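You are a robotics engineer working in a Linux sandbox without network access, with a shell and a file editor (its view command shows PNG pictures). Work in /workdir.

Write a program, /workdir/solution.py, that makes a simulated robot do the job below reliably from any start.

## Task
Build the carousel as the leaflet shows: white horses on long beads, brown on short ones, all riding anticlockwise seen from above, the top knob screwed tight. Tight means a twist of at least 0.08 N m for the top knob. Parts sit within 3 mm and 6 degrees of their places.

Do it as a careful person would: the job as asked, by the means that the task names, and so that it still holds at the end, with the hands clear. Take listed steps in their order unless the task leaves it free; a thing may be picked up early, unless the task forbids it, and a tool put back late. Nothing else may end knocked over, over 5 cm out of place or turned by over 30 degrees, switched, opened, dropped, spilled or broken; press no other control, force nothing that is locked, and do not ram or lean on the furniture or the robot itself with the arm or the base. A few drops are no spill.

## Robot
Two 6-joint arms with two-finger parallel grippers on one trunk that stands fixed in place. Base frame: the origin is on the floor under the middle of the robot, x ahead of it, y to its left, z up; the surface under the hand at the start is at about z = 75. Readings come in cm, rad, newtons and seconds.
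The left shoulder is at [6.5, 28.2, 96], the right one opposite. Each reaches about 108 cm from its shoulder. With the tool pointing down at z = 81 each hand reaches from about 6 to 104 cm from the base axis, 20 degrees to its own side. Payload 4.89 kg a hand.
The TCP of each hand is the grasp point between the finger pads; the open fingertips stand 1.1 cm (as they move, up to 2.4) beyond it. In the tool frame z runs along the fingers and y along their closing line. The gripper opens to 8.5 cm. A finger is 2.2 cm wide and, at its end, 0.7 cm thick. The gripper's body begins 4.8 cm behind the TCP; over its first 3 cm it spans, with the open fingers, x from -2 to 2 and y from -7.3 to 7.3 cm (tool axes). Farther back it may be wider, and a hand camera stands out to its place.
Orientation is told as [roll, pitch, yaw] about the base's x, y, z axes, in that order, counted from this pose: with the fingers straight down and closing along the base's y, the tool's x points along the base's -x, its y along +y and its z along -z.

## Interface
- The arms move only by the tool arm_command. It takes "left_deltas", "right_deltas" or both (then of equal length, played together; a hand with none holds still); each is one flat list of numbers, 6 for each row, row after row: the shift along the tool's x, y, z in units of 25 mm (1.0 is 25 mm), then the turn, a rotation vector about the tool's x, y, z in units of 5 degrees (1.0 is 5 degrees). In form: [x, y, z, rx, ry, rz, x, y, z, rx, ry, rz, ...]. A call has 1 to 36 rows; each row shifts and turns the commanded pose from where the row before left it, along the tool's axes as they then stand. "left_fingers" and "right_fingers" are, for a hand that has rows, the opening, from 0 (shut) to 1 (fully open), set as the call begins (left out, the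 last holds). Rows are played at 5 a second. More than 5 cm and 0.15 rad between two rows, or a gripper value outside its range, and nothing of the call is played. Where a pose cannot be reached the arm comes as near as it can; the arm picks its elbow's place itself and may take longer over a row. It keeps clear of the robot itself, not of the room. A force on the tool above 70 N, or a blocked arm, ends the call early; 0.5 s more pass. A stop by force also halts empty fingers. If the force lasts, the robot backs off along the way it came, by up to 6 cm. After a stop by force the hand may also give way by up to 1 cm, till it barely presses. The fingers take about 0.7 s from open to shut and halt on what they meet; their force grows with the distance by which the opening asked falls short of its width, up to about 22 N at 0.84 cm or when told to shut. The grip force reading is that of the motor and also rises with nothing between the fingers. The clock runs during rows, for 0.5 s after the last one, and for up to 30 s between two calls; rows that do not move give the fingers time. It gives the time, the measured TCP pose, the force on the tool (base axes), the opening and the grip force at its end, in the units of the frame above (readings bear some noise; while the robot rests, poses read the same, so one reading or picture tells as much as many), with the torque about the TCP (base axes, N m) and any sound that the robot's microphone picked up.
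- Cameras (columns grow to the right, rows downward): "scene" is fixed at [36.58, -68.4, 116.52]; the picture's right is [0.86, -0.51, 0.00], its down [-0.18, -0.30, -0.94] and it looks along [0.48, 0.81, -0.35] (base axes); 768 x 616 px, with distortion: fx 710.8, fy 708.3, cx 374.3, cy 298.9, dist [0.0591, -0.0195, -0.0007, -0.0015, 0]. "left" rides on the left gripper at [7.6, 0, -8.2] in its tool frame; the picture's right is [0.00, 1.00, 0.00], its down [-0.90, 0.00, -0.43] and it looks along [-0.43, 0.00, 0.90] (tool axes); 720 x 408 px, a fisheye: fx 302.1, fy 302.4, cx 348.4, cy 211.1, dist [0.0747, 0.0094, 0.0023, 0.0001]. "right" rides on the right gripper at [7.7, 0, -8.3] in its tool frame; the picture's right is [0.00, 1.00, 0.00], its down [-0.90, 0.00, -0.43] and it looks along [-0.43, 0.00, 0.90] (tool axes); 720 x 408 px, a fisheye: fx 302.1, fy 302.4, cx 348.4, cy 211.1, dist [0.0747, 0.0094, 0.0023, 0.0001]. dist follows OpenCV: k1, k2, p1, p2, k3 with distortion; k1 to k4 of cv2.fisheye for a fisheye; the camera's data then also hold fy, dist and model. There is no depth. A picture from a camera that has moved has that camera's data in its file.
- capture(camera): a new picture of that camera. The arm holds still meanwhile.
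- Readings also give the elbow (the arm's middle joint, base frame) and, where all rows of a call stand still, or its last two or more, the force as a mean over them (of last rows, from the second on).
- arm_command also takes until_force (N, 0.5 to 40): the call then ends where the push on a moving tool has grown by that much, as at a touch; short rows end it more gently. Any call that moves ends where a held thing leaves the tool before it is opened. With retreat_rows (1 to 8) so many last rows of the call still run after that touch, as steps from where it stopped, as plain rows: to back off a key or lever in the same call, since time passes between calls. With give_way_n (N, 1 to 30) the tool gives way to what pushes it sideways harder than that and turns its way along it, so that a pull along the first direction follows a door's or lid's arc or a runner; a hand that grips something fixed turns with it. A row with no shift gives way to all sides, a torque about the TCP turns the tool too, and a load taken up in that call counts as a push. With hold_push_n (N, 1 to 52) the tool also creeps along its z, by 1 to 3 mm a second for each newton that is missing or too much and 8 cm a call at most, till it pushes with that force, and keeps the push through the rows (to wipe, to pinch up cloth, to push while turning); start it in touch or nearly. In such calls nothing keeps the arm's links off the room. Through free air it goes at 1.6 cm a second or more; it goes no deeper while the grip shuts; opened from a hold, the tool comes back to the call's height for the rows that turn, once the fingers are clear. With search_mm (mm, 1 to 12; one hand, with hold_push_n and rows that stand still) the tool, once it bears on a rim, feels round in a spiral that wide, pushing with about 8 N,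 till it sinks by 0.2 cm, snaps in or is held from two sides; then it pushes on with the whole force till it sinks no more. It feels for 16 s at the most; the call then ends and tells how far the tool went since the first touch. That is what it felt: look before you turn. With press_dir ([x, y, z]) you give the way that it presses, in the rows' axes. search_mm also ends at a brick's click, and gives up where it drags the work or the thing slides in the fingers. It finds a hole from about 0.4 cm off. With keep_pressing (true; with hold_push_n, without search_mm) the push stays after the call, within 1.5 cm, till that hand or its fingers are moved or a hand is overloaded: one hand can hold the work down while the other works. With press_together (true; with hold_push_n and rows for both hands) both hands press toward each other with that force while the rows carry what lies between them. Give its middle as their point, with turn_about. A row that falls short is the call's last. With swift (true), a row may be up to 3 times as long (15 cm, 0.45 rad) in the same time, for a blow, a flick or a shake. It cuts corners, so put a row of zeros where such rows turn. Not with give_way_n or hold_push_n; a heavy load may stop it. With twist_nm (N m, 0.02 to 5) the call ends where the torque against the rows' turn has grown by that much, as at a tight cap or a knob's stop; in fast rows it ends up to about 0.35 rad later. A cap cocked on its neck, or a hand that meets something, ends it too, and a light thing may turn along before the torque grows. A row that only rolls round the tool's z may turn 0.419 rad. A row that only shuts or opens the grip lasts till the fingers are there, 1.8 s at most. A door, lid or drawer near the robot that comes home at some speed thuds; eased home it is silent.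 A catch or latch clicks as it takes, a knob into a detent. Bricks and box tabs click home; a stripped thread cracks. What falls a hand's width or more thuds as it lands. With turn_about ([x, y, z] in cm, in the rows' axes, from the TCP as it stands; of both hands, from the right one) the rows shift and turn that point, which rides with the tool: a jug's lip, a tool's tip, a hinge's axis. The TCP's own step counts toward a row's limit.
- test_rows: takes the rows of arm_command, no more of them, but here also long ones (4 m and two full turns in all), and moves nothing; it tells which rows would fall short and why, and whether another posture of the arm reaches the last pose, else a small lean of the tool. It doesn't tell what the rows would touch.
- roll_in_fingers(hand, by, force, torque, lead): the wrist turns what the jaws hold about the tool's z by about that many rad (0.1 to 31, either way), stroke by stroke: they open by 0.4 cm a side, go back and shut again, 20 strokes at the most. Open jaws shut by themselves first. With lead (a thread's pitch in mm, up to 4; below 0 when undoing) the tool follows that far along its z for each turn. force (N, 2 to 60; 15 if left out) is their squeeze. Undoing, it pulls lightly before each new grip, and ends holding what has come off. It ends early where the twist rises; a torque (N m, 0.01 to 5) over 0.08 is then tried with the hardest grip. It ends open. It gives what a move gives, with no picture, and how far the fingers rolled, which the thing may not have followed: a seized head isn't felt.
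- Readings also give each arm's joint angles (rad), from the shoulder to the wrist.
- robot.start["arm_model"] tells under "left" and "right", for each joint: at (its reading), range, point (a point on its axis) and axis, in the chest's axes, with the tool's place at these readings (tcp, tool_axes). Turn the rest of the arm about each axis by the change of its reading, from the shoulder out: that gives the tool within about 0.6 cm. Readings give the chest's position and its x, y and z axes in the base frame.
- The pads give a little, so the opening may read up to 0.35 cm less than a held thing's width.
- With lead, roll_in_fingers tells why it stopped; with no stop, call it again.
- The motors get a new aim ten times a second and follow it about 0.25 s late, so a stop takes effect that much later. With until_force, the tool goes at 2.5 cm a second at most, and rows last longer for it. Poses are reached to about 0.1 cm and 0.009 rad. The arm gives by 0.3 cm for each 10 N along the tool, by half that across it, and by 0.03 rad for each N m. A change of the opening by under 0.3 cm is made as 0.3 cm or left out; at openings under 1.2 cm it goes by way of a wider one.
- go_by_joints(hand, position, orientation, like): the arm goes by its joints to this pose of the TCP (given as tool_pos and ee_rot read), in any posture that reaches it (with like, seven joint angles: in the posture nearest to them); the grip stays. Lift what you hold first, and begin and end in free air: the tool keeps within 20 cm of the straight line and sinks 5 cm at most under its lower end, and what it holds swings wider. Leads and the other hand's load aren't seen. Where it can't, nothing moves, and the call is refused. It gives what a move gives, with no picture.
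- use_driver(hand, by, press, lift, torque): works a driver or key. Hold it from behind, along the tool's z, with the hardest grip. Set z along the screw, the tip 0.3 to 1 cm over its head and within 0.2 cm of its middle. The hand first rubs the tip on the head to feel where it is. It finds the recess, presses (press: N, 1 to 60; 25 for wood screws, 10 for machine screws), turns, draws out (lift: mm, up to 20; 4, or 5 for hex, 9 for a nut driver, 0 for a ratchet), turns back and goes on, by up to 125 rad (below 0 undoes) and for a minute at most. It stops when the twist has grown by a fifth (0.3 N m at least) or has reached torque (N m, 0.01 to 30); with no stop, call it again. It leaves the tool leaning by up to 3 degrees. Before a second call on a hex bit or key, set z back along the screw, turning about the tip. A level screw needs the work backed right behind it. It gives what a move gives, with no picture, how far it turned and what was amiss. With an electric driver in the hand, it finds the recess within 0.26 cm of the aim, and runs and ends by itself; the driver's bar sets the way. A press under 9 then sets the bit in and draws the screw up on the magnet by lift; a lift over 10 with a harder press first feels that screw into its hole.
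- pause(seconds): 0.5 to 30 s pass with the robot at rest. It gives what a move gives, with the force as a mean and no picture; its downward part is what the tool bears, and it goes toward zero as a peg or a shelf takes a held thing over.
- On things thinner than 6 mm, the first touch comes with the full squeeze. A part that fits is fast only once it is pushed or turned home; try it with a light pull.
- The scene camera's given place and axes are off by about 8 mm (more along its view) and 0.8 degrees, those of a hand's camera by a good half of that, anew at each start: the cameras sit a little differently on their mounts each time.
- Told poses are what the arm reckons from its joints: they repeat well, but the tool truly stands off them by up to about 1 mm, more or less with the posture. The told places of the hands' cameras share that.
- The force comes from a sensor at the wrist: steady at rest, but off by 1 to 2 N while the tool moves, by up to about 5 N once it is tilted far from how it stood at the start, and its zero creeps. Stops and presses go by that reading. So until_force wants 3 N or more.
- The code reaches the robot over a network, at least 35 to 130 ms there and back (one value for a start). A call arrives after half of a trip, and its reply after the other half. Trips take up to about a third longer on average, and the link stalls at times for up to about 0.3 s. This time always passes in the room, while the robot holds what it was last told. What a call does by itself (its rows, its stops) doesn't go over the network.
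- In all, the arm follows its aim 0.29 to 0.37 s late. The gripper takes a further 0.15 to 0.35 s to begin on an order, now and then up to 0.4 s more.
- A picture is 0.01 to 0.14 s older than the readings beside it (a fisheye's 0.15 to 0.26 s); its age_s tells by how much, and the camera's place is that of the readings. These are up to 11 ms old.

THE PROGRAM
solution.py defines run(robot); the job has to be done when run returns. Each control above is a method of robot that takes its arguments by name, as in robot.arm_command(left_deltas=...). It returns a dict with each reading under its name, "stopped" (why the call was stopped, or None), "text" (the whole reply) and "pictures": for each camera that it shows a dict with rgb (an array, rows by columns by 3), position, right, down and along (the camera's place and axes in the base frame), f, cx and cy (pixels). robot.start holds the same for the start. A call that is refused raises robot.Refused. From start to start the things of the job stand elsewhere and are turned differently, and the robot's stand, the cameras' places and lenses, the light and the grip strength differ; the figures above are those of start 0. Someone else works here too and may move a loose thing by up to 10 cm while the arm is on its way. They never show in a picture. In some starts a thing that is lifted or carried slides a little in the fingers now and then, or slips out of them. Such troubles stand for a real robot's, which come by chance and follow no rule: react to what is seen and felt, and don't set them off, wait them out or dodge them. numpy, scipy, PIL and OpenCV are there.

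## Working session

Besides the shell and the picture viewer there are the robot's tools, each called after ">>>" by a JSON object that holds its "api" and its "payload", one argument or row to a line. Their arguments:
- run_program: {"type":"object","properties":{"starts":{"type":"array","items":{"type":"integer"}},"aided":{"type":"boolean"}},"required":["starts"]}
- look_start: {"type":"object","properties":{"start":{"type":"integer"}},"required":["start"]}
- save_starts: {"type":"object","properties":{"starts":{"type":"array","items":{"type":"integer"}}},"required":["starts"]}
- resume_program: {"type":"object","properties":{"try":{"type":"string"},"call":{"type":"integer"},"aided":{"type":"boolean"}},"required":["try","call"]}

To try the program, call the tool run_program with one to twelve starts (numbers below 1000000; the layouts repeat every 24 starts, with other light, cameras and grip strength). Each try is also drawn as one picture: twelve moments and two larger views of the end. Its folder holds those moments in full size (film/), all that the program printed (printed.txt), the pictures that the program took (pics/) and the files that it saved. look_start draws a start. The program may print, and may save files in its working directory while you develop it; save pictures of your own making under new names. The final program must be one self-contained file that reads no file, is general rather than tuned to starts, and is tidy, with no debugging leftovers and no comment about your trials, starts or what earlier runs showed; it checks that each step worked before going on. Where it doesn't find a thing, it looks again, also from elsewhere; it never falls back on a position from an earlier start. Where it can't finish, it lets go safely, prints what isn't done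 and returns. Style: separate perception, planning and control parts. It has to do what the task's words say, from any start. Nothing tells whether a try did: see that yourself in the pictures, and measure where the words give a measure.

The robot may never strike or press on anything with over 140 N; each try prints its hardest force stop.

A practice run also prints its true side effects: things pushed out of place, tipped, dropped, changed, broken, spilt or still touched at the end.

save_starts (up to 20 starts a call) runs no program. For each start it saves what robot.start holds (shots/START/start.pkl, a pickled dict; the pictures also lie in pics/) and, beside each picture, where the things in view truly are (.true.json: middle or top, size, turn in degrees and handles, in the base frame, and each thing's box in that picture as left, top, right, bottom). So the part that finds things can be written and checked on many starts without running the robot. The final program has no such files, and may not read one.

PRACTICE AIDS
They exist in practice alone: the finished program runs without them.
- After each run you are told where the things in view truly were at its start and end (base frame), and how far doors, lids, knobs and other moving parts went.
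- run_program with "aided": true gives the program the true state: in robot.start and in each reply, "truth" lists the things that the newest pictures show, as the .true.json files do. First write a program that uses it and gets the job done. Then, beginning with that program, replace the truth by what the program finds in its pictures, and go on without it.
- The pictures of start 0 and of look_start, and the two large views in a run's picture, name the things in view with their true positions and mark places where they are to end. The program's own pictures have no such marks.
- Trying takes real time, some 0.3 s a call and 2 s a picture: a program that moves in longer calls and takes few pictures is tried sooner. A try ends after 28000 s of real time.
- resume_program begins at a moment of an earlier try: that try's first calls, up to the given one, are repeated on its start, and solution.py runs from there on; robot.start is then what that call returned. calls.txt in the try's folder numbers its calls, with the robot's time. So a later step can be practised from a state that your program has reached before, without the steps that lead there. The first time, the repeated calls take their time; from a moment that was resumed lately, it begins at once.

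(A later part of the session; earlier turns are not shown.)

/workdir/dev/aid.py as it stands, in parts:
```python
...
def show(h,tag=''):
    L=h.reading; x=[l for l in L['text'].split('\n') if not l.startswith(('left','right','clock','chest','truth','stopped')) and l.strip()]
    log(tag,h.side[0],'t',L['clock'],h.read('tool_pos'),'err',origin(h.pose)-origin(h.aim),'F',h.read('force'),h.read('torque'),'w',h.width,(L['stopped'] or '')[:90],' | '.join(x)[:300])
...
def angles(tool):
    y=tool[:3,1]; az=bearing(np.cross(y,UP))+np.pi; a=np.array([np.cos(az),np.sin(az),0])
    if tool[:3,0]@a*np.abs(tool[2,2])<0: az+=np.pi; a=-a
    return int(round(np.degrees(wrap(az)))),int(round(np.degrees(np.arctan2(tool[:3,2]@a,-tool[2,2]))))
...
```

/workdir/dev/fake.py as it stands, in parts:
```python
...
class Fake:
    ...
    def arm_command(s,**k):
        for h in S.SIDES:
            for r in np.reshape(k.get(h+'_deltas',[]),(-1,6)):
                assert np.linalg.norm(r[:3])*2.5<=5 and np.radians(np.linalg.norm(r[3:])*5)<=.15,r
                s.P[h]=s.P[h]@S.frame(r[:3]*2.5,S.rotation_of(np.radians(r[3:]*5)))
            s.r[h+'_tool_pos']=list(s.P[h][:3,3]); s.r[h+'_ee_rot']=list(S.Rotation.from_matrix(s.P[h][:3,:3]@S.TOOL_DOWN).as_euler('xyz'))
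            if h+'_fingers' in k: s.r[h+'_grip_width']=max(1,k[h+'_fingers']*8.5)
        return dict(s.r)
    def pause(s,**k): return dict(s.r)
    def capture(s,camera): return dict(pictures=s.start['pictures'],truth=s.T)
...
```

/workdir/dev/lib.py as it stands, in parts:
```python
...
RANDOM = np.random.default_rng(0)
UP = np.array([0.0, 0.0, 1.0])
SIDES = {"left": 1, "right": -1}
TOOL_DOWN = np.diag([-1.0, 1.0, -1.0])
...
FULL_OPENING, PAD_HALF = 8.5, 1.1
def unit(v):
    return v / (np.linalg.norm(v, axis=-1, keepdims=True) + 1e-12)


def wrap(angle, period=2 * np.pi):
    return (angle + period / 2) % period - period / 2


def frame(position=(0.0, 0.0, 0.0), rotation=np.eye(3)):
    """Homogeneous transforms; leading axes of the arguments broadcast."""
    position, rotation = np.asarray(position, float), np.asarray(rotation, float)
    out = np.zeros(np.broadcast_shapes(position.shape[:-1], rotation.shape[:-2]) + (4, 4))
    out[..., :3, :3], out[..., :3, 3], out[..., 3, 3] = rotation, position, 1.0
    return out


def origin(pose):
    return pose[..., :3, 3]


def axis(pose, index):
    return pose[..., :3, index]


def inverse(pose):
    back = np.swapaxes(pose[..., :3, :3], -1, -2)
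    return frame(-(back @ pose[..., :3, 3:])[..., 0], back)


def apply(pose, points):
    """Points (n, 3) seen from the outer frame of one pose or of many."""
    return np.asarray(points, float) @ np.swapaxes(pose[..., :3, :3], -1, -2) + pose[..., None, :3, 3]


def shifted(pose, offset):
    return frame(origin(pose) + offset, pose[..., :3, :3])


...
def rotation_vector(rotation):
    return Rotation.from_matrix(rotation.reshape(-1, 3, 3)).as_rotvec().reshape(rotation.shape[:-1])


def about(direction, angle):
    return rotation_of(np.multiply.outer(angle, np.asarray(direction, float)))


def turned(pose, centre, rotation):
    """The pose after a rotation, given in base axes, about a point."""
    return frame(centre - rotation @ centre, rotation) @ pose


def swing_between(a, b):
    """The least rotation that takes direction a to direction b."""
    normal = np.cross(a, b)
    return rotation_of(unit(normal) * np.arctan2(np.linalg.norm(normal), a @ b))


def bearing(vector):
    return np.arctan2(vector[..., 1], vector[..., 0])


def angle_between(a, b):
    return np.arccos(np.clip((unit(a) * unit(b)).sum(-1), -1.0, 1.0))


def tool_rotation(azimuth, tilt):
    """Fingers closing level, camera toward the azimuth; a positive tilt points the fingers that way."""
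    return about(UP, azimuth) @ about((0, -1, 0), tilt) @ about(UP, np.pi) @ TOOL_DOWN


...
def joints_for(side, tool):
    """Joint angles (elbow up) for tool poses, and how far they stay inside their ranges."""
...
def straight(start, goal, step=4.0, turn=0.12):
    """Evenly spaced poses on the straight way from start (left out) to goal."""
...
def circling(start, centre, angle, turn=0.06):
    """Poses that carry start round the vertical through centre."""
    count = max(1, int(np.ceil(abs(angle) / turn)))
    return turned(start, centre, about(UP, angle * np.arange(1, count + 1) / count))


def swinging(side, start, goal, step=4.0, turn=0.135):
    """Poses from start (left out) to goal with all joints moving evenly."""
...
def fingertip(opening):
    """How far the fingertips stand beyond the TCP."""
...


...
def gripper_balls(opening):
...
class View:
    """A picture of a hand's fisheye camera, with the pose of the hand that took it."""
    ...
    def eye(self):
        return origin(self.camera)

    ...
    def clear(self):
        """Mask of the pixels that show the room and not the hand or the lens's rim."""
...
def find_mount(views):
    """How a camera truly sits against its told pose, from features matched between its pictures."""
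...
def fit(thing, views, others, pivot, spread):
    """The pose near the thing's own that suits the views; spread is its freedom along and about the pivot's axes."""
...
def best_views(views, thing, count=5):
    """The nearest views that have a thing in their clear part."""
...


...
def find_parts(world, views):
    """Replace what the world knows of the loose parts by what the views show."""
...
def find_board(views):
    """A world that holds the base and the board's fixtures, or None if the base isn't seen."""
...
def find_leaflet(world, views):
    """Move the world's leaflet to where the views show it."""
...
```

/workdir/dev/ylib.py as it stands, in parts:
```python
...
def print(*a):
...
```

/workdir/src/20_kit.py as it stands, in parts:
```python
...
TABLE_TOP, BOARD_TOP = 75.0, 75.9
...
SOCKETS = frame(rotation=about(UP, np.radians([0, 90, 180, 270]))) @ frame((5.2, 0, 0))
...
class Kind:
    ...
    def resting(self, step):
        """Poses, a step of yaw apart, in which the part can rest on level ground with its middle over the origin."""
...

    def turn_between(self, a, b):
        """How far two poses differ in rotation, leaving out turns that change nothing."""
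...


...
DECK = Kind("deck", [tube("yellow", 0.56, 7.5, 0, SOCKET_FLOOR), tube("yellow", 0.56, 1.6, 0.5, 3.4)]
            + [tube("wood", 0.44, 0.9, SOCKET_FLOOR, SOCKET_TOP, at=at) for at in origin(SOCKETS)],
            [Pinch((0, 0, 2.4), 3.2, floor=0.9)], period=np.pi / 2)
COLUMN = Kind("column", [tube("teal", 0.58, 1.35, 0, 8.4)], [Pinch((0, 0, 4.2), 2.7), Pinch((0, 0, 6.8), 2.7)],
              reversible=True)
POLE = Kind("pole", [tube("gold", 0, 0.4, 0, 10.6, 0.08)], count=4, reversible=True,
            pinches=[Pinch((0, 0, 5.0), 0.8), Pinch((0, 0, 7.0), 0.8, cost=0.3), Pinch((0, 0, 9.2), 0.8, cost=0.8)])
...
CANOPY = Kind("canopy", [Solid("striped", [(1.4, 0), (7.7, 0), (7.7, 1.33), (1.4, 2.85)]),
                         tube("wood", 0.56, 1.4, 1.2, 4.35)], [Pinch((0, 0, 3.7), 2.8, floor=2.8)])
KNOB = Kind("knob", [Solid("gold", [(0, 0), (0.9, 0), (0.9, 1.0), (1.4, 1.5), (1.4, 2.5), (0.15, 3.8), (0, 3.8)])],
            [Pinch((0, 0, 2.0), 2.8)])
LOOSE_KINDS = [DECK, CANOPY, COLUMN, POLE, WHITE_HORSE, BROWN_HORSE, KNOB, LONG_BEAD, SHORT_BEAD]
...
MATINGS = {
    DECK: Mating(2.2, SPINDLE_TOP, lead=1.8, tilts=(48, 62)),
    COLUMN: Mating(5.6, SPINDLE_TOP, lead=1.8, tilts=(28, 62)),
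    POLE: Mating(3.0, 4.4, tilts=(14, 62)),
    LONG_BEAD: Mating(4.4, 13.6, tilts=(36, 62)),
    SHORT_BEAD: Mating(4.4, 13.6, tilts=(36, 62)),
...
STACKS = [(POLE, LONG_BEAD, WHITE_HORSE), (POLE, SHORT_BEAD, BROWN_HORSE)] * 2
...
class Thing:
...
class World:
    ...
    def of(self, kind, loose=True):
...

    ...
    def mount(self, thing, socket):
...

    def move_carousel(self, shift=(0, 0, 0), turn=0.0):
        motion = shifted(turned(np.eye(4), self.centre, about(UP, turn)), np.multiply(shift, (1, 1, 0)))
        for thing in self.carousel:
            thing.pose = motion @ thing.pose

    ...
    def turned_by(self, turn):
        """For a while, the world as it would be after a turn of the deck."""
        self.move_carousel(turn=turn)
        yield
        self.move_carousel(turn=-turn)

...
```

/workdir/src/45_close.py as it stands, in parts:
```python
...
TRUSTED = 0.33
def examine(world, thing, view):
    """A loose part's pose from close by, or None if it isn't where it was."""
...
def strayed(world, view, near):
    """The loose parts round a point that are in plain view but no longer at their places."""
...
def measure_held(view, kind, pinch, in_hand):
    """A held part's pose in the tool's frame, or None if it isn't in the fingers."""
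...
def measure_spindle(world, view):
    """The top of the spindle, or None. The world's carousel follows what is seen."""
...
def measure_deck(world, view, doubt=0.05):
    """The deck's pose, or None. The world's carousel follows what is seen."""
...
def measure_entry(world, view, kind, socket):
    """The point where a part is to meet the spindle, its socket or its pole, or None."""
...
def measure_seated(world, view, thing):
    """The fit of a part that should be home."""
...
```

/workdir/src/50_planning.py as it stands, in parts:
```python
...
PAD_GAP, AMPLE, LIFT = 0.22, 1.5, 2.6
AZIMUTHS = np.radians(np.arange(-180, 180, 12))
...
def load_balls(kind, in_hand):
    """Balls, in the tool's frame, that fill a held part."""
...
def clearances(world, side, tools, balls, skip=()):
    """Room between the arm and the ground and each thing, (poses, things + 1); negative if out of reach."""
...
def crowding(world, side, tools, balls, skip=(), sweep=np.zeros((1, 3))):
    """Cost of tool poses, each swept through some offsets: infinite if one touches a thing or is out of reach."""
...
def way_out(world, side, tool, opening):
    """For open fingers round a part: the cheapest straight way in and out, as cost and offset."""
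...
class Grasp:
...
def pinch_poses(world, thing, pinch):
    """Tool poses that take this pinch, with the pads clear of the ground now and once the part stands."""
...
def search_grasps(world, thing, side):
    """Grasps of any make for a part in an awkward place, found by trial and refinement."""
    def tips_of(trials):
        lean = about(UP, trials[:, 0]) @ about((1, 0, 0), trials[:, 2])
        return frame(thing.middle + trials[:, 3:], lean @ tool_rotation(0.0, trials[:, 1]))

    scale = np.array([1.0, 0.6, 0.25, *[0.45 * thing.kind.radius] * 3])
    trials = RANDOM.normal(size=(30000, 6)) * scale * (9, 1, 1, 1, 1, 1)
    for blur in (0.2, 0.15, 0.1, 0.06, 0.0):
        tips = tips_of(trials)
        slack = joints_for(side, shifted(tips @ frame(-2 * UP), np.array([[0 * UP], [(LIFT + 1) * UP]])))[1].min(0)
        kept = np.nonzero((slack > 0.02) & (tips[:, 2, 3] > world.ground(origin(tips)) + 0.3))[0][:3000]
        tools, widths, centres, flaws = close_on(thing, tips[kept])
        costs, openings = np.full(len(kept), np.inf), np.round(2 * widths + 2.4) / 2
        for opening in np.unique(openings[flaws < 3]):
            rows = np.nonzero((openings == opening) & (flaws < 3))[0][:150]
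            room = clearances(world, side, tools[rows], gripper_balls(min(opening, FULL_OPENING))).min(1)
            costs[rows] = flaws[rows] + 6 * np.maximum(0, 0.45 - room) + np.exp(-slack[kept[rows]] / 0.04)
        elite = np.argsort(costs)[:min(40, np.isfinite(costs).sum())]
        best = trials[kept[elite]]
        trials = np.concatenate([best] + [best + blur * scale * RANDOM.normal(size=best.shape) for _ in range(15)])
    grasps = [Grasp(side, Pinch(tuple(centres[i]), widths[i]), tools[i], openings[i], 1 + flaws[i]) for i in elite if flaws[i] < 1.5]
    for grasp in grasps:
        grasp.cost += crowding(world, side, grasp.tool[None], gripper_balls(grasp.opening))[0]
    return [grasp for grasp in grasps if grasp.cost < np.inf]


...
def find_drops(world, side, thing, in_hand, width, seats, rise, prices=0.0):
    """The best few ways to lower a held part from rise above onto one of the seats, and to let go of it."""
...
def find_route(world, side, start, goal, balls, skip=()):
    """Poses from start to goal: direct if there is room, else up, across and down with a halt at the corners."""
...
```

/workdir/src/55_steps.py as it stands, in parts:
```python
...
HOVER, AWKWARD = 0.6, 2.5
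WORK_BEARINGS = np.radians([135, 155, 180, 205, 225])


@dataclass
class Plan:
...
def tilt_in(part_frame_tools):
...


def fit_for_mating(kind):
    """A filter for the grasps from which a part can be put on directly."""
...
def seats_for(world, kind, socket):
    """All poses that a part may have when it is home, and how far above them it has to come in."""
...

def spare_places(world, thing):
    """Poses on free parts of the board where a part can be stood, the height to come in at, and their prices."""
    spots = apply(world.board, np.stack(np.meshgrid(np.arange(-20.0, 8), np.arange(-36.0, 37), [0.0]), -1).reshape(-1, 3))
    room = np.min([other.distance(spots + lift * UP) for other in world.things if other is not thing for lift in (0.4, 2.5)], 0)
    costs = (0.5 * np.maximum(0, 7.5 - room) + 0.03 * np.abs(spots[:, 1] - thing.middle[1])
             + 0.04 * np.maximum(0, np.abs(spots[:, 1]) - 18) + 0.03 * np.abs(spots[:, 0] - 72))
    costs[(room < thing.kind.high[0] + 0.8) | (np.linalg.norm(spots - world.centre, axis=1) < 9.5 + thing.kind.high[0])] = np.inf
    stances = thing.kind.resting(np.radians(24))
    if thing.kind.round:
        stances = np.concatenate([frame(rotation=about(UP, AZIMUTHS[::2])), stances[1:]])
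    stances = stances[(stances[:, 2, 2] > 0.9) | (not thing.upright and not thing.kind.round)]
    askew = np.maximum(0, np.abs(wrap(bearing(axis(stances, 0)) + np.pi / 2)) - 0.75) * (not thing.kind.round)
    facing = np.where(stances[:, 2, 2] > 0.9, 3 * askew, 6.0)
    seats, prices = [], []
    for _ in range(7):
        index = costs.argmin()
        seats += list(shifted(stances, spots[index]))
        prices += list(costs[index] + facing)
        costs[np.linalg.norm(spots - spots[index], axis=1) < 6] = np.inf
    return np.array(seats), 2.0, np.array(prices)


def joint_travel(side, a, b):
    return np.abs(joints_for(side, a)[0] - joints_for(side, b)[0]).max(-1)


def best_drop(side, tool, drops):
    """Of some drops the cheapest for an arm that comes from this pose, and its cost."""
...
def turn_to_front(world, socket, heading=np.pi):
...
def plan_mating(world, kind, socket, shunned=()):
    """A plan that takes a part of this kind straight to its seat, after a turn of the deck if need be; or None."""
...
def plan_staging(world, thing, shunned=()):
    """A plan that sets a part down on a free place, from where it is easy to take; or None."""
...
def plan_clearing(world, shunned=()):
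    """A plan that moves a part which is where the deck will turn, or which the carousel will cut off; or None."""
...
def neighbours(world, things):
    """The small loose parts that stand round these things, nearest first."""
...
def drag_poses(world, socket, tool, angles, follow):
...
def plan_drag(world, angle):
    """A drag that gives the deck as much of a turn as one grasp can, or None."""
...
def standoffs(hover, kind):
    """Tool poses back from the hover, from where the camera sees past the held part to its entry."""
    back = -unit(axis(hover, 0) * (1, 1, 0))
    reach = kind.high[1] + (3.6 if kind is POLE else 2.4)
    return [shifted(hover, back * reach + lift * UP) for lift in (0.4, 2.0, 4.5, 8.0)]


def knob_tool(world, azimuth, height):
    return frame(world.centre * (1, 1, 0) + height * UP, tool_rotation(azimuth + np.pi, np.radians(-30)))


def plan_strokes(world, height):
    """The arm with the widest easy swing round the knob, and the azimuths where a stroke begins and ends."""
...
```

```bash
cd /workdir; python - <<'EOF'
p='src/50_planning.py'; s=open(p).read()
s=s.replace("costs[rows] = flaws[rows] + 6 * np.maximum(0, 0.45 - room) + np.exp(-slack[kept[rows]] / 0.04)",
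"costs[rows] = flaws[rows] + np.interp(room, (-9, 0.12, 0.5), (200, 2, 0)) + np.exp(-slack[kept[rows]] / 0.04)")
s=s.replace("for blur in (0.2, 0.15, 0.1, 0.06, 0.0):","for blur in (0.25, 0.18, 0.12, 0.08, 0.05, 0.03, 0.0):")
open(p,'w').write(s)
p='src/55_steps.py'; s=open(p).read()
a=s.index('    stances = thing.kind.resting(np.radians(24))'); b=s.index('def joint_travel')
s=s[:a]+'''    stances, seats, prices = frame(rotation=about(UP, AZIMUTHS[::2])), [], []
    if not thing.upright and not thing.kind.round:
        lying = thing.kind.resting(np.radians(24))
        stances = np.concatenate([stances, lying[lying[:, 2, 2] < 0.9]])
    for _ in range(8):
        index = costs.argmin()
        seats += list(shifted(stances, spots[index]))
        prices += [costs[index]] * len(stances)
        costs[np.linalg.norm(spots - spots[index], axis=1) < 6] = np.inf
    seats = np.array(seats)
    return seats, 2.0, prices + (0.0 if thing.kind.round else np.minimum(7.0, cost_to_retake(world, thing, seats)))


def cost_to_retake(world, thing, poses):
    """For a horse set down in these poses, the cost of the grasp that takes it on to its pole."""
    pinch, standing = thing.kind.pinches[0], Thing(thing.kind, frame(UP * BOARD_TOP))
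    holds = inverse(standing.pose) @ pinch_poses(world, standing, pinch)
    hold = holds[fit_for_mating(thing.kind)(holds, pinch) & (np.round(tilt_in(holds)) == 50)][0]
    sweep = (poses[:, None, :3, :3] @ np.outer(np.linspace(0, 4.5, 3), unit(UP - axis(hold, 2)))[..., None])[..., 0]
    costs = [crowding(world, side, poses @ hold, gripper_balls(pinch.width + 2), [thing], sweep) for side in SIDES]
    return np.where(poses[:, 2, 2] > 0.9, np.min(costs, 0), np.inf)


'''+s[b:]
a=s.index('def knob_tool')
s=s[:a]+'''def holding_upright(tool, in_hand, kind, seat):
    """The tool's pose next to this one that has the held part on the seat."""
    part = tool @ in_hand
    rotation = swing_between(axis(part, 2), axis(seat, 2)) @ part[:3, :3] if kind.round else seat[:3, :3]
    return frame(origin(seat), rotation) @ inverse(in_hand)


def dither(tool, attempt):
    """Level offsets to try round an entry, first along the camera's line of sight."""
    ahead = about(UP, attempt * np.pi / 4) @ unit(axis(tool, 0) * (1, 1, 0))
    across = np.cross(UP, ahead)
    return (0.14 + 0.05 * attempt) * np.array([0 * ahead, ahead, -ahead, across, -across])


def station(side, position, azimuth, tilt):
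    """A pose given for the left hand, with angles in degrees, as it is for either hand."""
    return frame(np.multiply(position, (1, SIDES[side], 1)), tool_rotation(SIDES[side] * np.radians(azimuth), np.radians(tilt)))


def survey_stations(side, vary):
    """Poses from which one hand's camera sees its half of the table; vary moves them about."""
    stations = []
    for position, azimuth, tilt in SURVEY:
        moved = station(side, position + RANDOM.uniform((-5, -4, 0), (0, 4, 3)), azimuth + RANDOM.uniform(-8, 8), tilt)
        stations.append(moved if vary and joints_for(side, moved)[1] > 0.03 else station(side, position, azimuth, tilt))
    return stations


'''+s[a:]
s=s.replace('''WORK_BEARINGS = np.radians([135, 155, 180, 205, 225])
''','''WORK_BEARINGS = np.radians([135, 155, 180, 205, 225])
ASIDE, PARKED = ((58, 34, 108), 170, 0), ((53, 39, 108), -28, 28)
SURVEY = [((68, 22, 106), 170, 0), ((76, 24, 101), 80, 0), ((74, 28, 101), -22, 25), ((88, 24, 100), -25, 40), ((82, 7, 101), -38, 40)]
''')
open(p,'w').write(s)

p='src/45_close.py'; s=open(p).read()
s+='''

def find_deck_again(world, views):
    """Bring the world's carousel to the place and the turn that the views show."""
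    deck = world.deck
    views, spread = best_views(views, deck), np.array([0.2, 0.2, 0.02, 0.003, 0.003, 0.08])
    trials = [Thing(DECK, turned(deck.pose, world.centre, about(UP, turn))) for turn in (0, 0.25, -0.25, 0.5, -0.5, 0.75)]
    others = [thing for thing in world.things if thing not in world.carousel]
    fits = [fit(trial, views, others, deck.pose, spread) for trial in trials]
    result = max(fits, key=lambda entry: entry.support + 0.03 * (entry is fits[0]))
    log("   deck again", [str(f) for f in fits], np.degrees(bearing(axis(inverse(deck.pose) @ result.pose, 0))))  # DEV
    if result.support > TRUSTED:
        world.move_carousel(origin(result.pose) - origin(deck.pose), wrap(bearing(axis(inverse(deck.pose) @ result.pose, 0)), np.pi / 2))
'''
open(p,'w').write(s)
EOF
cat > src/60_control.py <<'EOF'
# =============================================================================
# CONTROL: one arm's moves
# =============================================================================

class Trouble(Exception):
    """A step did not go as planned."""


class Mislaid(Trouble):
    """Things on the table may no longer be where they were seen."""


@dataclass
class Load:
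    thing: Thing
    pinch: Pinch
    in_hand: np.ndarray
    width: float


class Hand:
    """Drives one arm and keeps the pose that it was last told and what it holds."""

    def __init__(self, robot, side):
        self.robot, self.side, self.reading = robot, side, robot.start
        self.aim, self.load, self.mount = self.pose, None, None

    def read(self, name):
        return np.array(self.reading[f"{self.side}_{name}"])

    @property
    def pose(self):
        return frame(self.read("tool_pos"), Rotation.from_euler("xyz", self.read("ee_rot")).as_matrix() @ TOOL_DOWN)

    @property
    def width(self):
        return float(self.read("grip_width"))

    def follow(self, poses, opening=None, **options):
        """Play the poses as rows; tells why the arm stopped early, or None."""
        poses = np.concatenate([[self.aim], poses])
        steps = inverse(poses[:-1]) @ poses[1:]
        rows = np.c_[origin(steps) / 2.5, np.degrees(rotation_vector(steps[:, :3, :3])) / 5]
        if opening is not None:
            options[f"{self.side}_fingers"] = float(np.clip(opening / FULL_OPENING, 0, 1))
        for first in range(0, len(rows), 36):
            self.reading = self.robot.arm_command(**{f"{self.side}_deltas": rows[first:first + 36].ravel().tolist()}, **options)
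            if self.reading["stopped"]:
                break
        short = np.linalg.norm(origin(self.pose) - origin(poses[-1])) > 0.7
        show(self, poses, options)  # DEV
        self.aim = self.pose if self.reading["stopped"] or short or "hold_push_n" in options else poses[-1]
        if self.load:
            self.load.thing.pose = self.pose @ self.load.in_hand
            if self.width < self.load.width - 0.45 or self.width < 0.3:
                self.load = None
                raise Mislaid("a part slipped out of the fingers")
        return self.reading["stopped"] or ("fell short" if short else None)

    def move(self, goal, step=2.0, **options):
        return self.follow(straight(self.aim, goal, step), **options)

    def shift(self, offset, step=2.0, **options):
        return self.move(shifted(self.aim, offset), step, **options)

    def trim(self, goal, point=(0, 0, 0), within=0.04):
        """Take out the arm's tracking error at a point that rides with the tool."""
        for _ in range(3):
            error = (apply(goal, [point]) - apply(self.pose, [point]))[0]
            if np.linalg.norm(error * (1, 1, 0.5)) < within:
                break
            self.shift(error)

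    def lower(self, goal, force=5):
        """Go down to a pose and a little beyond it, slowly at the end, till something pushes back."""
        near = shifted(goal, UP * min(0.5, self.aim[2, 3] - goal[2, 3]))
        self.follow(np.concatenate([straight(self.aim, near, 0.5), straight(near, shifted(goal, -0.2 * UP), 0.12)]), until_force=force)

    def set_opening(self, opening):
        self.follow([self.aim], opening)

    def pinch(self, width):
        """Shut the fingers; tells whether they hold something of this width."""
        self.set_opening(0)
        return abs(self.width - width + 0.05) < 0.4 + 0.04 * width

    def release(self, opening):
        self.load = None
        self.set_opening(opening)

    def rest(self):
        self.reading = self.robot.pause(seconds=0.5)

    def look(self):
        self.rest()
        picture = self.robot.capture(camera=self.side)["pictures"][self.side]
        keep(self, picture)  # DEV
        return View(picture, self.pose, self.width, np.eye(4) if self.mount is None else self.mount)
EOF
cat > src/65_builder.py <<'EOF'
# =============================================================================
# CONTROL: looking over the table, and moving parts about on it
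# =============================================================================

class Workshop:
    """Both hands and the world that they work in."""

    def __init__(self, robot):
        self.hands = {side: Hand(robot, side) for side in SIDES}
        self.world, self.shunned, self.doubted = None, [], []

    def missing(self):
        return [kind for kind in LOOSE_KINDS if sum(thing.kind is kind for thing in self.world.things) < kind.count]

    def tour(self, hand, vary):
        """Pictures from one hand's survey stations; the first tour also finds how its camera sits."""
        views = []
        for pose in survey_stations(hand.side, vary):
            hand.follow(swinging(hand.side, hand.aim, pose), FULL_OPENING)
            views.append(hand.look())
        hand.follow(swinging(hand.side, hand.aim, station(hand.side, *PARKED)))
        if hand.mount is None:
            hand.mount = find_mount(views)
            for view in views:
                view.camera = view.told @ hand.mount
        return views

    def survey(self):
        """Find everything on the table anew, from further places if something doesn't show."""
        for hand in self.hands.values():
            if self.world:
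                self.park(hand)
            else:
                hand.follow(swinging(hand.side, hand.aim, station(hand.side, *ASIDE)))
        views = []
        for _ in range(2):
            vary = bool(self.world or views)
            views += [view for hand in self.hands.values() for view in self.tour(hand, vary)]
            self.world = self.world or find_board(views)
            if self.world:
                find_leaflet(self.world, views)
                if self.world.of(DECK, loose=False):
                    find_deck_again(self.world, views)
                find_parts(self.world, views)
                note_world(self)  # DEV
                if not self.missing():
                    return
        if not self.world:
            raise Trouble("the base is not to be seen")

    def shape_of(self, hand, opening=0.0):
        """The balls that fill a hand and its load, and the things that they aren't to be tested against."""
        balls = gripper_balls(max(opening, hand.width))
        if not hand.load:
            return balls, []
        return np.vstack([balls, load_balls(hand.load.thing.kind, hand.load.in_hand)]), [hand.load.thing]

    def travel(self, hand, goal, opening=None):
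        route = find_route(self.world, hand.side, hand.aim, goal, *self.shape_of(hand, opening or 0.0))
        if route is None:
            raise Trouble("the arm has no free way")
        if hand.follow(route, opening):
            raise Mislaid("the arm was stopped on its way")

    def park(self, hand):
        goal = station(hand.side, *PARKED)
        for _ in range(4):
            if np.linalg.norm(origin(hand.aim) - origin(goal)) < 1:
                return
            try:
                self.travel(hand, goal)
            except Trouble:
                hand.shift(5 * unit(UP - axis(hand.aim, 2)), until_force=12)

    def reach_for(self, grasp):
        """With the other hand out of the way, bring a hand to the start of a grasp's way in."""
        for hand in self.hands.values():
            if hand.side != grasp.side:
                self.park(hand)
        hand = self.hands[grasp.side]
        self.travel(hand, shifted(grasp.tool, grasp.way), grasp.opening)
        return hand

    def grip(self, hand, tool, grasp):
        """Go in along a grasp's way and shut the fingers; backs out if they meet anything else."""
        outside = shifted(tool, grasp.way)
        hand.move(outside)
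        blocked = hand.move(tool, 0.5, until_force=5)
        if not blocked:
            hand.trim(tool, within=0.08)
            if hand.pinch(grasp.pinch.width):
                return
        hand.release(grasp.opening)
        hand.move(outside)
        raise Mislaid("the fingers met something" if blocked else "the fingers didn't close on the part")

    def fetch(self, plan):
        """Pick up a plan's part, and give the hand that holds it."""
        thing, grasp = plan.thing, plan.grasp
        log("FETCH", thing.kind.name, thing.middle, grasp.side, angles(grasp.tool), f"w {grasp.pinch.width:.1f} open {grasp.opening:.1f} cost {grasp.cost:.1f}", grasp.way)  # DEV
        thing.pose = plan.pose
        self.shunned.append(grasp.tool)
        hand = self.reach_for(grasp)
        view = hand.look()
        pose = examine(self.world, thing, view)
        gone = [t for t in strayed(self.world, view, thing.middle) if all(np.linalg.norm(t.middle - p) > 1 for p in self.doubted)]
        self.doubted += [t.middle for t in gone]
        if pose is None or gone:
            raise Mislaid("a part is no longer where it was seen")
        before, thing.pose = Thing(thing.kind, thing.pose), pose
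        if np.linalg.norm(thing.middle - before.middle) > 0.6 or thing.kind.turn_between(pose, before.pose) > 0.2:
            raise Trouble("a part stands differently than it seemed")
        tool = pose @ inverse(before.pose) @ grasp.tool
        if thing.kind.round and thing.upright:
            tool = shifted(grasp.tool, thing.middle - before.middle)
        self.grip(hand, tool, grasp)
        self.shunned.pop()
        in_hand = inverse(hand.pose) @ pose
        hand.load = Load(thing, grasp.pinch, shifted(in_hand, -apply(in_hand, [grasp.pinch.centre])[0] * (0, 1, 0)), hand.width)
        hand.shift(LIFT * UP, 0.9)
        return hand

    def check_load(self, hand, view):
        """Measure the held part; tells whether it sits about as it was thought to."""
        load = hand.load
        in_hand = measure_held(view, load.thing.kind, load.pinch, load.in_hand)
        if in_hand is None:
            return False
        before, load.in_hand = Thing(load.thing.kind, view.tool @ load.in_hand), in_hand
        load.thing.pose = view.tool @ in_hand
        return (np.linalg.norm(load.thing.middle - before.middle) < 0.5
                and angle_between(axis(load.thing.pose, 2), axis(before.pose, 2)) < 0.12)

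    def choose_drop(self, hand, *destination):
        load = hand.load
        drops = find_drops(self.world, hand.side, load.thing, load.in_hand, load.width, *destination)
        if not drops:
            raise Trouble("the part can't be set down as it is held")
        return best_drop(hand.side, hand.aim, drops)[0]

    def let_go(self, hand, drop):
        hand.release(drop.opening)
        hand.shift(drop.way, 1.2)

    def set_aside(self, hand):
        """Put the held part on a free place."""
        thing = hand.load.thing
        self.check_load(hand, hand.look())
        for _ in range(3):
            drop = self.choose_drop(hand, *spare_places(self.world, thing))
            log("ASIDE", thing.kind.name, origin(drop.part), angles(drop.tool), f"cost {drop.cost:.1f}")  # DEV
            self.travel(hand, shifted(drop.tool, drop.rise * UP))
            if self.check_load(hand, hand.look()):
                break
        tool = holding_upright(drop.tool, hand.load.in_hand, thing.kind, drop.part)
        hand.move(shifted(tool, drop.rise * UP))
        hand.lower(tool, force=4)
        if hand.pose[2, 3] > tool[2, 3] + 0.6:
            hand.shift(LIFT * UP)
            raise Mislaid("something is on the free place")
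        thing.pose = shifted(thing.pose, UP * (drop.part[2, 3] - thing.pose[2, 3]))
        thing.pose = frame(origin(thing.pose), (tool @ hand.load.in_hand)[:3, :3])
        self.let_go(hand, drop)

    def empty_hands(self):
        """Put down whatever is held: on a free place, or else straight below."""
        for hand in self.hands.values():
            for _ in range(2):
                with contextlib.suppress(Trouble):
                    if hand.load:
                        self.set_aside(hand)
            with contextlib.suppress(Trouble):
                if hand.load:
                    hand.shift(UP * (TABLE_TOP - hand.aim[2, 3]), 0.4, until_force=4)
                    hand.release(hand.width + 1.4)
                    hand.shift(4.5 * UP)
EOF
cat > src/70_job.py <<'EOF'
# =============================================================================
# CONTROL: the leaflet's steps
# =============================================================================

ENTRY_GAP, HEADING_TOLERANCE = 0.25, np.radians(3)
KNOB_GRIP, KNOB_OPENING, KNOB_TRAVEL, TIGHT = 2.9, 4.3, 0.65, 0.105


class Builder(Workshop):
    """Puts the carousel together."""

    def turn_deck(self, angle):
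        while abs(angle) > 0.06:
            drag = plan_drag(self.world, angle)
            if drag is None:
                raise Trouble("no pole can be reached to turn the deck")
            log("DRAG", drag.socket, drag.grasp.side, angles(drag.grasp.tool), np.degrees([drag.angle, angle]), drag.follow, f"cost {drag.grasp.cost:.1f}")  # DEV
            hand, before = self.reach_for(drag.grasp), self.world.socket(drag.socket)
            if measure_deck(self.world, hand.look()) is None:
                raise Mislaid("the deck isn't as it was left")
            now = self.world.socket(drag.socket)
            self.grip(hand, shifted(drag.grasp.tool, origin(now) - origin(before)), drag.grasp)
            turn = drag.angle - bearing(axis(inverse(before) @ now, 0))
            steps = np.linspace(0, turn, 2 + int(abs(turn) / 0.07))[1:]
            blocked = hand.follow(drag_poses(self.world, drag.socket, hand.aim, steps, drag.follow), until_force=8)
            start, end = (apply(pose, [UP * (fingertip(hand.width) - 1)])[0] - self.world.centre for pose in (drag.grasp.tool, hand.pose))
            hand.release(drag.grasp.opening)
            self.world.move_carousel(turn=wrap(bearing(end) - bearing(axis(now, 0))))
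            hand.shift(way_out(self.world, hand.side, hand.aim, drag.grasp.opening)[1], 1.2)
            if blocked:
                raise Mislaid("the deck doesn't turn freely")
            angle -= drag.angle

    def line_up(self, hand, socket):
        """See the held part and its entry in one picture; gives the drop and the entry."""
        kind = hand.load.thing.kind
        for attempt in range(4):
            drop = self.choose_drop(hand, *seats_for(self.world, kind, socket))
            places = standoffs(shifted(drop.tool, drop.rise * UP), kind)
            places = places[clearances(self.world, hand.side, places, *self.shape_of(hand)).min(1) > 0.15]
            if not len(places):
                break
            log("LINE UP", kind.name, socket, angles(drop.tool), f"cost {drop.cost:.1f} open {drop.opening:.1f}", drop.way, len(places))  # DEV
            self.travel(hand, places[attempt // 2 % len(places)])
            view = hand.look()
            steady = self.check_load(hand, view)
            entry = measure_entry(self.world, view, kind, socket)
            if steady and entry is not None:
                return drop, entry
        raise Mislaid(f"the {kind.name} can't be lined up")

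    def thread(self, hand, tool, entry, attempt):
        """Feel for the entry from this pose over it; tells whether the part went in."""
        mating = MATINGS[hand.load.thing.kind]
        mouth = apply(hand.load.in_hand, [mating.mouth * UP])[0]
        for offset in dither(tool, attempt):
            hand.move(shifted(tool, offset), 0.6)
            hand.trim(shifted(tool, offset), mouth)
            hand.shift(-(ENTRY_GAP + mating.lead) * UP, 0.12, until_force=4)
            depth = entry[2] - apply(hand.pose, [mouth])[0, 2]
            log("   peck", offset, f"depth {depth:.2f}", apply(hand.pose, [mouth])[0] - entry)  # DEV
            if depth > mating.lead - 0.3:
                return True
            hand.shift(UP * (tool[2, 3] - hand.aim[2, 3]))
        return False

    def slide_home(self, hand, home):
        """Lower a threaded part to its seat, easing it sideways where it binds; tells whether it got there."""
        for _ in range(4):
            free = hand.read("force")
            hand.lower(home)
            log("   home", origin(hand.pose) - origin(home))  # DEV
            if hand.pose[2, 3] < home[2, 3] + 0.3:
                return True
            ease = 0.07 * unit((hand.read("force") - free) * (1, 1, 0))
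            home = shifted(home, ease)
            hand.shift(0.3 * UP + ease)
        return False

    def put_on(self, hand, socket):
        """Bring the held part to its seat, let go of it and see that it is there."""
        load, kind = hand.load, hand.load.thing.kind
        mating = MATINGS[kind]
        for attempt in range(4):
            drop, entry = self.line_up(hand, socket)
            seat = self.world.seat(kind, socket)
            home = holding_upright(drop.tool, load.in_hand, kind, seat)
            hover = shifted(home, entry + HOVER * UP - origin(seat))
            self.travel(hand, hover)
            if self.thread(hand, shifted(hover, (ENTRY_GAP - HOVER - mating.mouth) * UP), entry, attempt) and self.slide_home(hand, home):
                break
            hand.move(hover, 1.0)
        else:
            raise Trouble(f"the {kind.name} doesn't go on")
        self.let_go(hand, drop)
        load.thing.pose = home @ load.in_hand
        self.world.mount(load.thing, socket)
        if not self.is_seated(hand, load, drop, socket):
            self.world.unmount(load.thing, socket)
            self.survey()
            if kind not in self.missing():
                raise Trouble(f"the {kind.name} didn't stay on")
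            self.world.things.append(load.thing)
            self.world.mount(load.thing, socket)

    def is_seated(self, hand, load, drop, socket):
        """Look at a part just put on, from farther off if need be, and turn a horse that heads askew."""
        thing, backed = load.thing, False
        for _ in range(4):
            view = hand.look()
            if socket is not None or thing.kind is DECK:
                measure_deck(self.world, view, doubt=0.08)
            result = measure_seated(self.world, view, thing)
            if result.support < TRUSTED - 0.08 or result.pose[2, 3] > thing.pose[2, 3] + 0.35:
                if backed:
                    return False
                backed = True
                self.travel(hand, shifted(hand.aim, 3 * unit(UP - axis(hand.aim, 2))))
                continue
            askew = 0.0 if thing.kind.round else bearing(axis(inverse(thing.pose) @ result.pose, 0))
            if abs(askew) < HEADING_TOLERANCE:
                break
            log("   STRAIGHTEN", np.degrees(askew))  # DEV
            tool = turned(thing.pose, origin(thing.pose), about(UP, askew)) @ inverse(load.in_hand)
            self.grip(hand, tool, Grasp(hand.side, load.pinch, tool, drop.opening, 0.0, drop.way))
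            hand.follow(circling(hand.aim, origin(thing.pose), -askew))
            self.let_go(hand, drop)
        return True

    def make_room(self, kind):
        """Move a part of this kind, or one that stands by it, to where it is easy to take."""
        things = self.world.of(kind)
        plans = [plan_staging(self.world, thing, self.shunned) for thing in things if kind not in (POLE, DECK, CANOPY)]
        plan = min(filter(None, plans), key=lambda entry: entry.cost, default=None)
        plan = plan or next(filter(None, (plan_staging(self.world, thing, self.shunned) for thing in neighbours(self.world, things))), None)
        if plan is None:
            self.shunned.clear()
            raise Mislaid(f"no {kind.name} can be taken")
        self.set_aside(self.fetch(plan))

    def persist(self, step, tries):
        """Repeat a step till it tells that it is done, tidying up after each trouble."""
        last = None
        for _ in range(tries):
            try:
                if step():
                    return
            except Trouble as trouble:
                log("TROUBLE", type(trouble).__name__, trouble)  # DEV
                last = trouble
                self.empty_hands()
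                if isinstance(trouble, Mislaid):
                    self.survey()
        raise Trouble(str(last or "a step makes no headway"))

    def clear_the_way(self):
        def step():
            plan = plan_clearing(self.world, self.shunned)
            if plan:
                self.set_aside(self.fetch(plan))
            return plan is None
        with contextlib.suppress(Trouble):
            self.persist(step, 10)

    def install(self, kind, socket=None):
        def step():
            if not self.world.of(kind):
                raise Mislaid(f"no {kind.name} is to be seen")
            plan = plan_mating(self.world, kind, socket, self.shunned)
            if plan is None:
                self.make_room(kind)
            elif plan.turn:
                self.turn_deck(plan.turn)
            else:
                self.put_on(self.fetch(plan), socket)
            return len(self.world.of(kind, loose=False)) > count
        count = len(self.world.of(kind, loose=False))
        self.persist(lambda: len(self.world.of(kind, loose=False)) > count or step(), 12)

    def twist(self, hand, angle, press, step=0.1, **options):
        """Turn the gripped knob, pressing it lightly down."""
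        down = (hand.aim[:3, :3].T @ -UP).tolist()
        return hand.follow(circling(hand.aim, self.world.centre, angle, step), hold_push_n=press, press_dir=down, **options)

    def grip_knob(self, hand, tool):
        """Swing the open fingers round the knob to a pose and shut them; gives the reading of a light press."""
        hand.release(KNOB_OPENING)
        swing = bearing(axis(tool, 0) * (1, 1, 0) @ about(UP, bearing(axis(hand.aim, 0))))
        hand.follow(turned(tool, self.world.centre, about(UP, np.linspace(-swing, 0, 2 + int(abs(swing) / 0.13)))))
        hand.trim(tool, within=0.1)
        press = float(np.clip(hand.read("force")[2] + 2.0, 1.0, 6.0))
        if not hand.pinch(KNOB.pinches[0].width):
            raise Trouble("the knob isn't on the spindle")
        return press

    def holding_twist(self, hand, tool):
        """How hard the knob resists a slow turn: the torque under load less that with open fingers."""
        press, loaded, free = self.grip_knob(hand, tool), [], []
        for angle in (-0.16, -0.05, -0.05, -0.05):
            self.twist(hand, angle, press, 0.03)
            loaded.append(hand.read("torque")[2])
            hand.rest()
            loaded.append(hand.read("torque")[2])
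        hand.release(KNOB_OPENING)
        for _ in range(6):
            hand.rest()
            free.append(hand.read("torque")[2])
        log("   TWIST", np.array(loaded), np.array(free), np.mean(loaded[2:]) - np.mean(free))  # DEV
        return np.mean(loaded[2:]) - np.mean(free)

    def screw_knob(self):
        """Turn the knob clockwise, stroke by stroke, till it is tight."""
        top = self.world.seat(KNOB)[2, 3] + KNOB_GRIP
        side, first, last = plan_strokes(self.world, top)
        hand = self.reach_for(Grasp(side, KNOB.pinches[0], knob_tool(self.world, first, top), KNOB_OPENING, 0.0, 4 * UP))
        measure_spindle(self.world, hand.look())
        hand.move(knob_tool(self.world, first, top), 0.5, until_force=6)
        height, usual, twists = top, [[], [], []], [0.0]
        for _ in range(int(12 * 2 * np.pi / (first - last))):
            press, before = self.grip_knob(hand, knob_tool(self.world, first, height)), hand.pose[2, 3]
            for readings in usual:
                stopped = self.twist(hand, (last - first) / len(usual), press, twist_nm=0.2)
                torque = hand.read("torque")[2]
                resists = stopped or readings and torque > np.median(readings) + 0.1
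                if resists:
                    break
                readings.append(torque)
            height = np.clip(height + hand.pose[2, 3] - before, top - KNOB_TRAVEL, top)
            log("   stroke", f"height {height:.2f} press {press:.1f}", [float(r[-1]) for r in usual if r], resists)  # DEV
            if resists:
                twists.append(self.holding_twist(hand, knob_tool(self.world, (first + last) / 2, height)))
                if twists[-1] > TIGHT + 0.02 or min(twists[-2:]) > TIGHT - 0.02:
                    hand.shift(4 * UP)
                    return
        raise Trouble("the knob doesn't come tight")

    def steps(self):
        """The leaflet's steps in their order, each with its name."""
        def fill_sockets(level):
            for _ in SOCKETS:
                socket = min((i for i, stack in enumerate(self.world.stacks) if len(stack) == level),
                             key=lambda i: abs(turn_to_front(self.world, i)))
                self.install(STACKS[socket][level], socket)
        return [("finding the parts", self.survey),
                ("the deck", lambda: (self.clear_the_way(), self.install(DECK))),
                ("the column", lambda: (self.clear_the_way(), self.install(COLUMN))),
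                ("the poles", lambda: fill_sockets(0)),
                ("the beads", lambda: fill_sockets(1)),
                ("the horses", lambda: fill_sockets(2)),
                ("the canopy", lambda: self.install(CANOPY)),
                ("the top knob", lambda: self.install(KNOB)),
                ("screwing the knob tight", self.screw_knob)]

    def stand_clear(self):
        self.empty_hands()
        for hand in self.hands.values() if self.world else ():
            if hand.width < KNOB_OPENING - 1:
                hand.release(hand.width + 1.2)
            self.park(hand)


def run(robot):
    builder = Builder(robot)
    steps = builder.steps()
    attach(builder, robot)  # DEV
    try:
        while steps:
            steps[0][1]()
            steps.pop(0)
            note_world(builder)  # DEV
        print("The carousel is built and its knob is tight.")
    except (Trouble, robot.Refused) as trouble:
        print(f"Stopped: {trouble}. Not done: {', '.join(name for name, _ in steps)}.")
    builder.stand_clear()
EOF
python - <<'EOF'
p='/workdir/src/20_kit.py'; s=open(p).read()
s=s.replace('''    def move_carousel(''','''    def unmount(self, thing, socket):
        thing.loose = True
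        self.carousel.remove(thing)
        if socket is not None:
            self.stacks[socket].remove(thing)

    def move_carousel(''')
open(p,'w').write(s)
p='/workdir/src/55_steps.py'; s=open(p).read()
s=s.replace("return [shifted(hover, back * reach + lift * UP) for lift in (0.4, 2.0, 4.5, 8.0)]","return shifted(hover, back * reach + np.outer((0.4, 2.0, 4.5, 8.0), UP))")
open(p,'w').write(s)
EOF
grep -n "truth" /workdir/runs/012_start25/printed.txt | head -3; cat runs/011_start0/calls.txt | tail -5; python - <<'EOF'
import pickle
d=pickle.load(open('/workdir/runs/008_start0/horse_seat.pkl','rb')); print(d.keys()); print(d['truth'])
EOF
```

```text
387 676.1 s pause
388 677.2 s pause
389 677.2 s capture
390 679.1 s arm_command
391 680.2 s arm_command
dict_keys(['position', 'right', 'down', 'along', 'f', 'cx', 'cy', 'fy', 'dist', 'model', 'age_s', 'rgb', 'cam', 'tool', 'truth'])
[{'name': 'carousel deck', 'centre': [85.0, 4.5, 79.8], 'size': [15.0, 15.0, 3.4], 'yaw': 149.0, 'tilt': 2, 'foot_top_z': [77.8, 81.9]}, {'name': 'centre column', 'centre': [85.0, 4.5, 85.8], 'size': [2.8, 2.8, 8.4], 'yaw': -163.0, 'tilt': 0, 'foot_top_z': [81.6, 90.0]}, {'name': 'striped canopy', 'centre': [86.5, -23.0, 78.1], 'size': [15.4, 15.4, 4.4], 'yaw': -90.0, 'tilt': 0, 'foot_top_z': [75.9, 80.2]}, {'name': 'carousel pole', 'centre': [74.0, 29.5, 81.2], 'size': [0.8, 0.8, 10.6], 'yaw': -90.0, 'tilt': 0, 'foot_top_z': [75.9, 86.5]}, {'name': 'long bead', 'centre': [98.8, 11.5, 76.5], 'size': [1.8, 1.8, 3.0], 'yaw': 108.0, 'tilt': 0, 'foot_top_z': [75.0, 78.0]}, {'name': 'carousel horse', 'centre': [79.8, 3.3, 90.7], 'size': [6.1, 1.5, 5.6], 'yaw': 105.0, 'tilt': 4, 'foot_top_z': [87.7, 93.6]}, {'name': 'carousel pole', 'centre': [74.0, 24.5, 81.2], 'size': [0.8, 0.8, 10.6], 'yaw':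 -90.0, 'tilt': 0, 'foot_top_z': [75.9, 86.5]}, {'name': 'short bead', 'centre': [98.1, -11.5, 75.7], 'size': [1.8, 1.8, 1.4], 'yaw': -91.0, 'tilt': 0, 'foot_top_z': [75.0, 76.4]}, {'name': 'carousel horse', 'centre': [79.9, 16.2, 78.7], 'size': [6.1, 1.5, 5.6], 'yaw': -61.0, 'tilt': 0, 'foot_top_z': [75.9, 81.5]}, {'name': 'carousel pole', 'centre': [74.0, 19.5, 81.2], 'size': [0.8, 0.8, 10.6], 'yaw': -90.0, 'tilt': 0, 'foot_top_z': [75.9, 86.5]}, {'name': 'long bead', 'centre': [64.3, -25.3, 77.4], 'size': [1.8, 1.8, 3.0], 'yaw': 178.0, 'tilt': 0, 'foot_top_z': [75.9, 78.9]}, {'name': 'carousel horse', 'centre': [66.4, 9.0, 78.7], 'size': [6.1, 1.5, 5.6], 'yaw': -15.0, 'tilt': 0, 'foot_top_z': [75.9, 81.5]}, {'name': 'carousel pole', 'centre': [80.0, 3.3, 84.1], 'size': [0.8, 0.8, 10.6], 'yaw': -68.0, 'tilt': 1, 'foot_top_z': [78.8, 89.4]}, {'name': 'short bead', 'centre': [80.0, 3.2, 80.9], 'size': [1.8, 1.8, 1.4], 'yaw': -48.0, 'tilt': 2, 'foot_top_z': [80.1, 81.6]}, {'name': 'carousel horse', 'centre': [67.7, 15.1, 78.7], 'size': [6.1, 1.5, 5.6], 'yaw': 40.0, 'tilt': 0, 'foot_top_z': [75.9, 81.5]}, {'name': 'top knob', 'centre': [74.0, -26.5, 77.8], 'size': [2.8, 2.8, 3.8], 'yaw': -90.0, 'tilt': 0, 'foot_top_z': [75.9, 79.7]}]
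```

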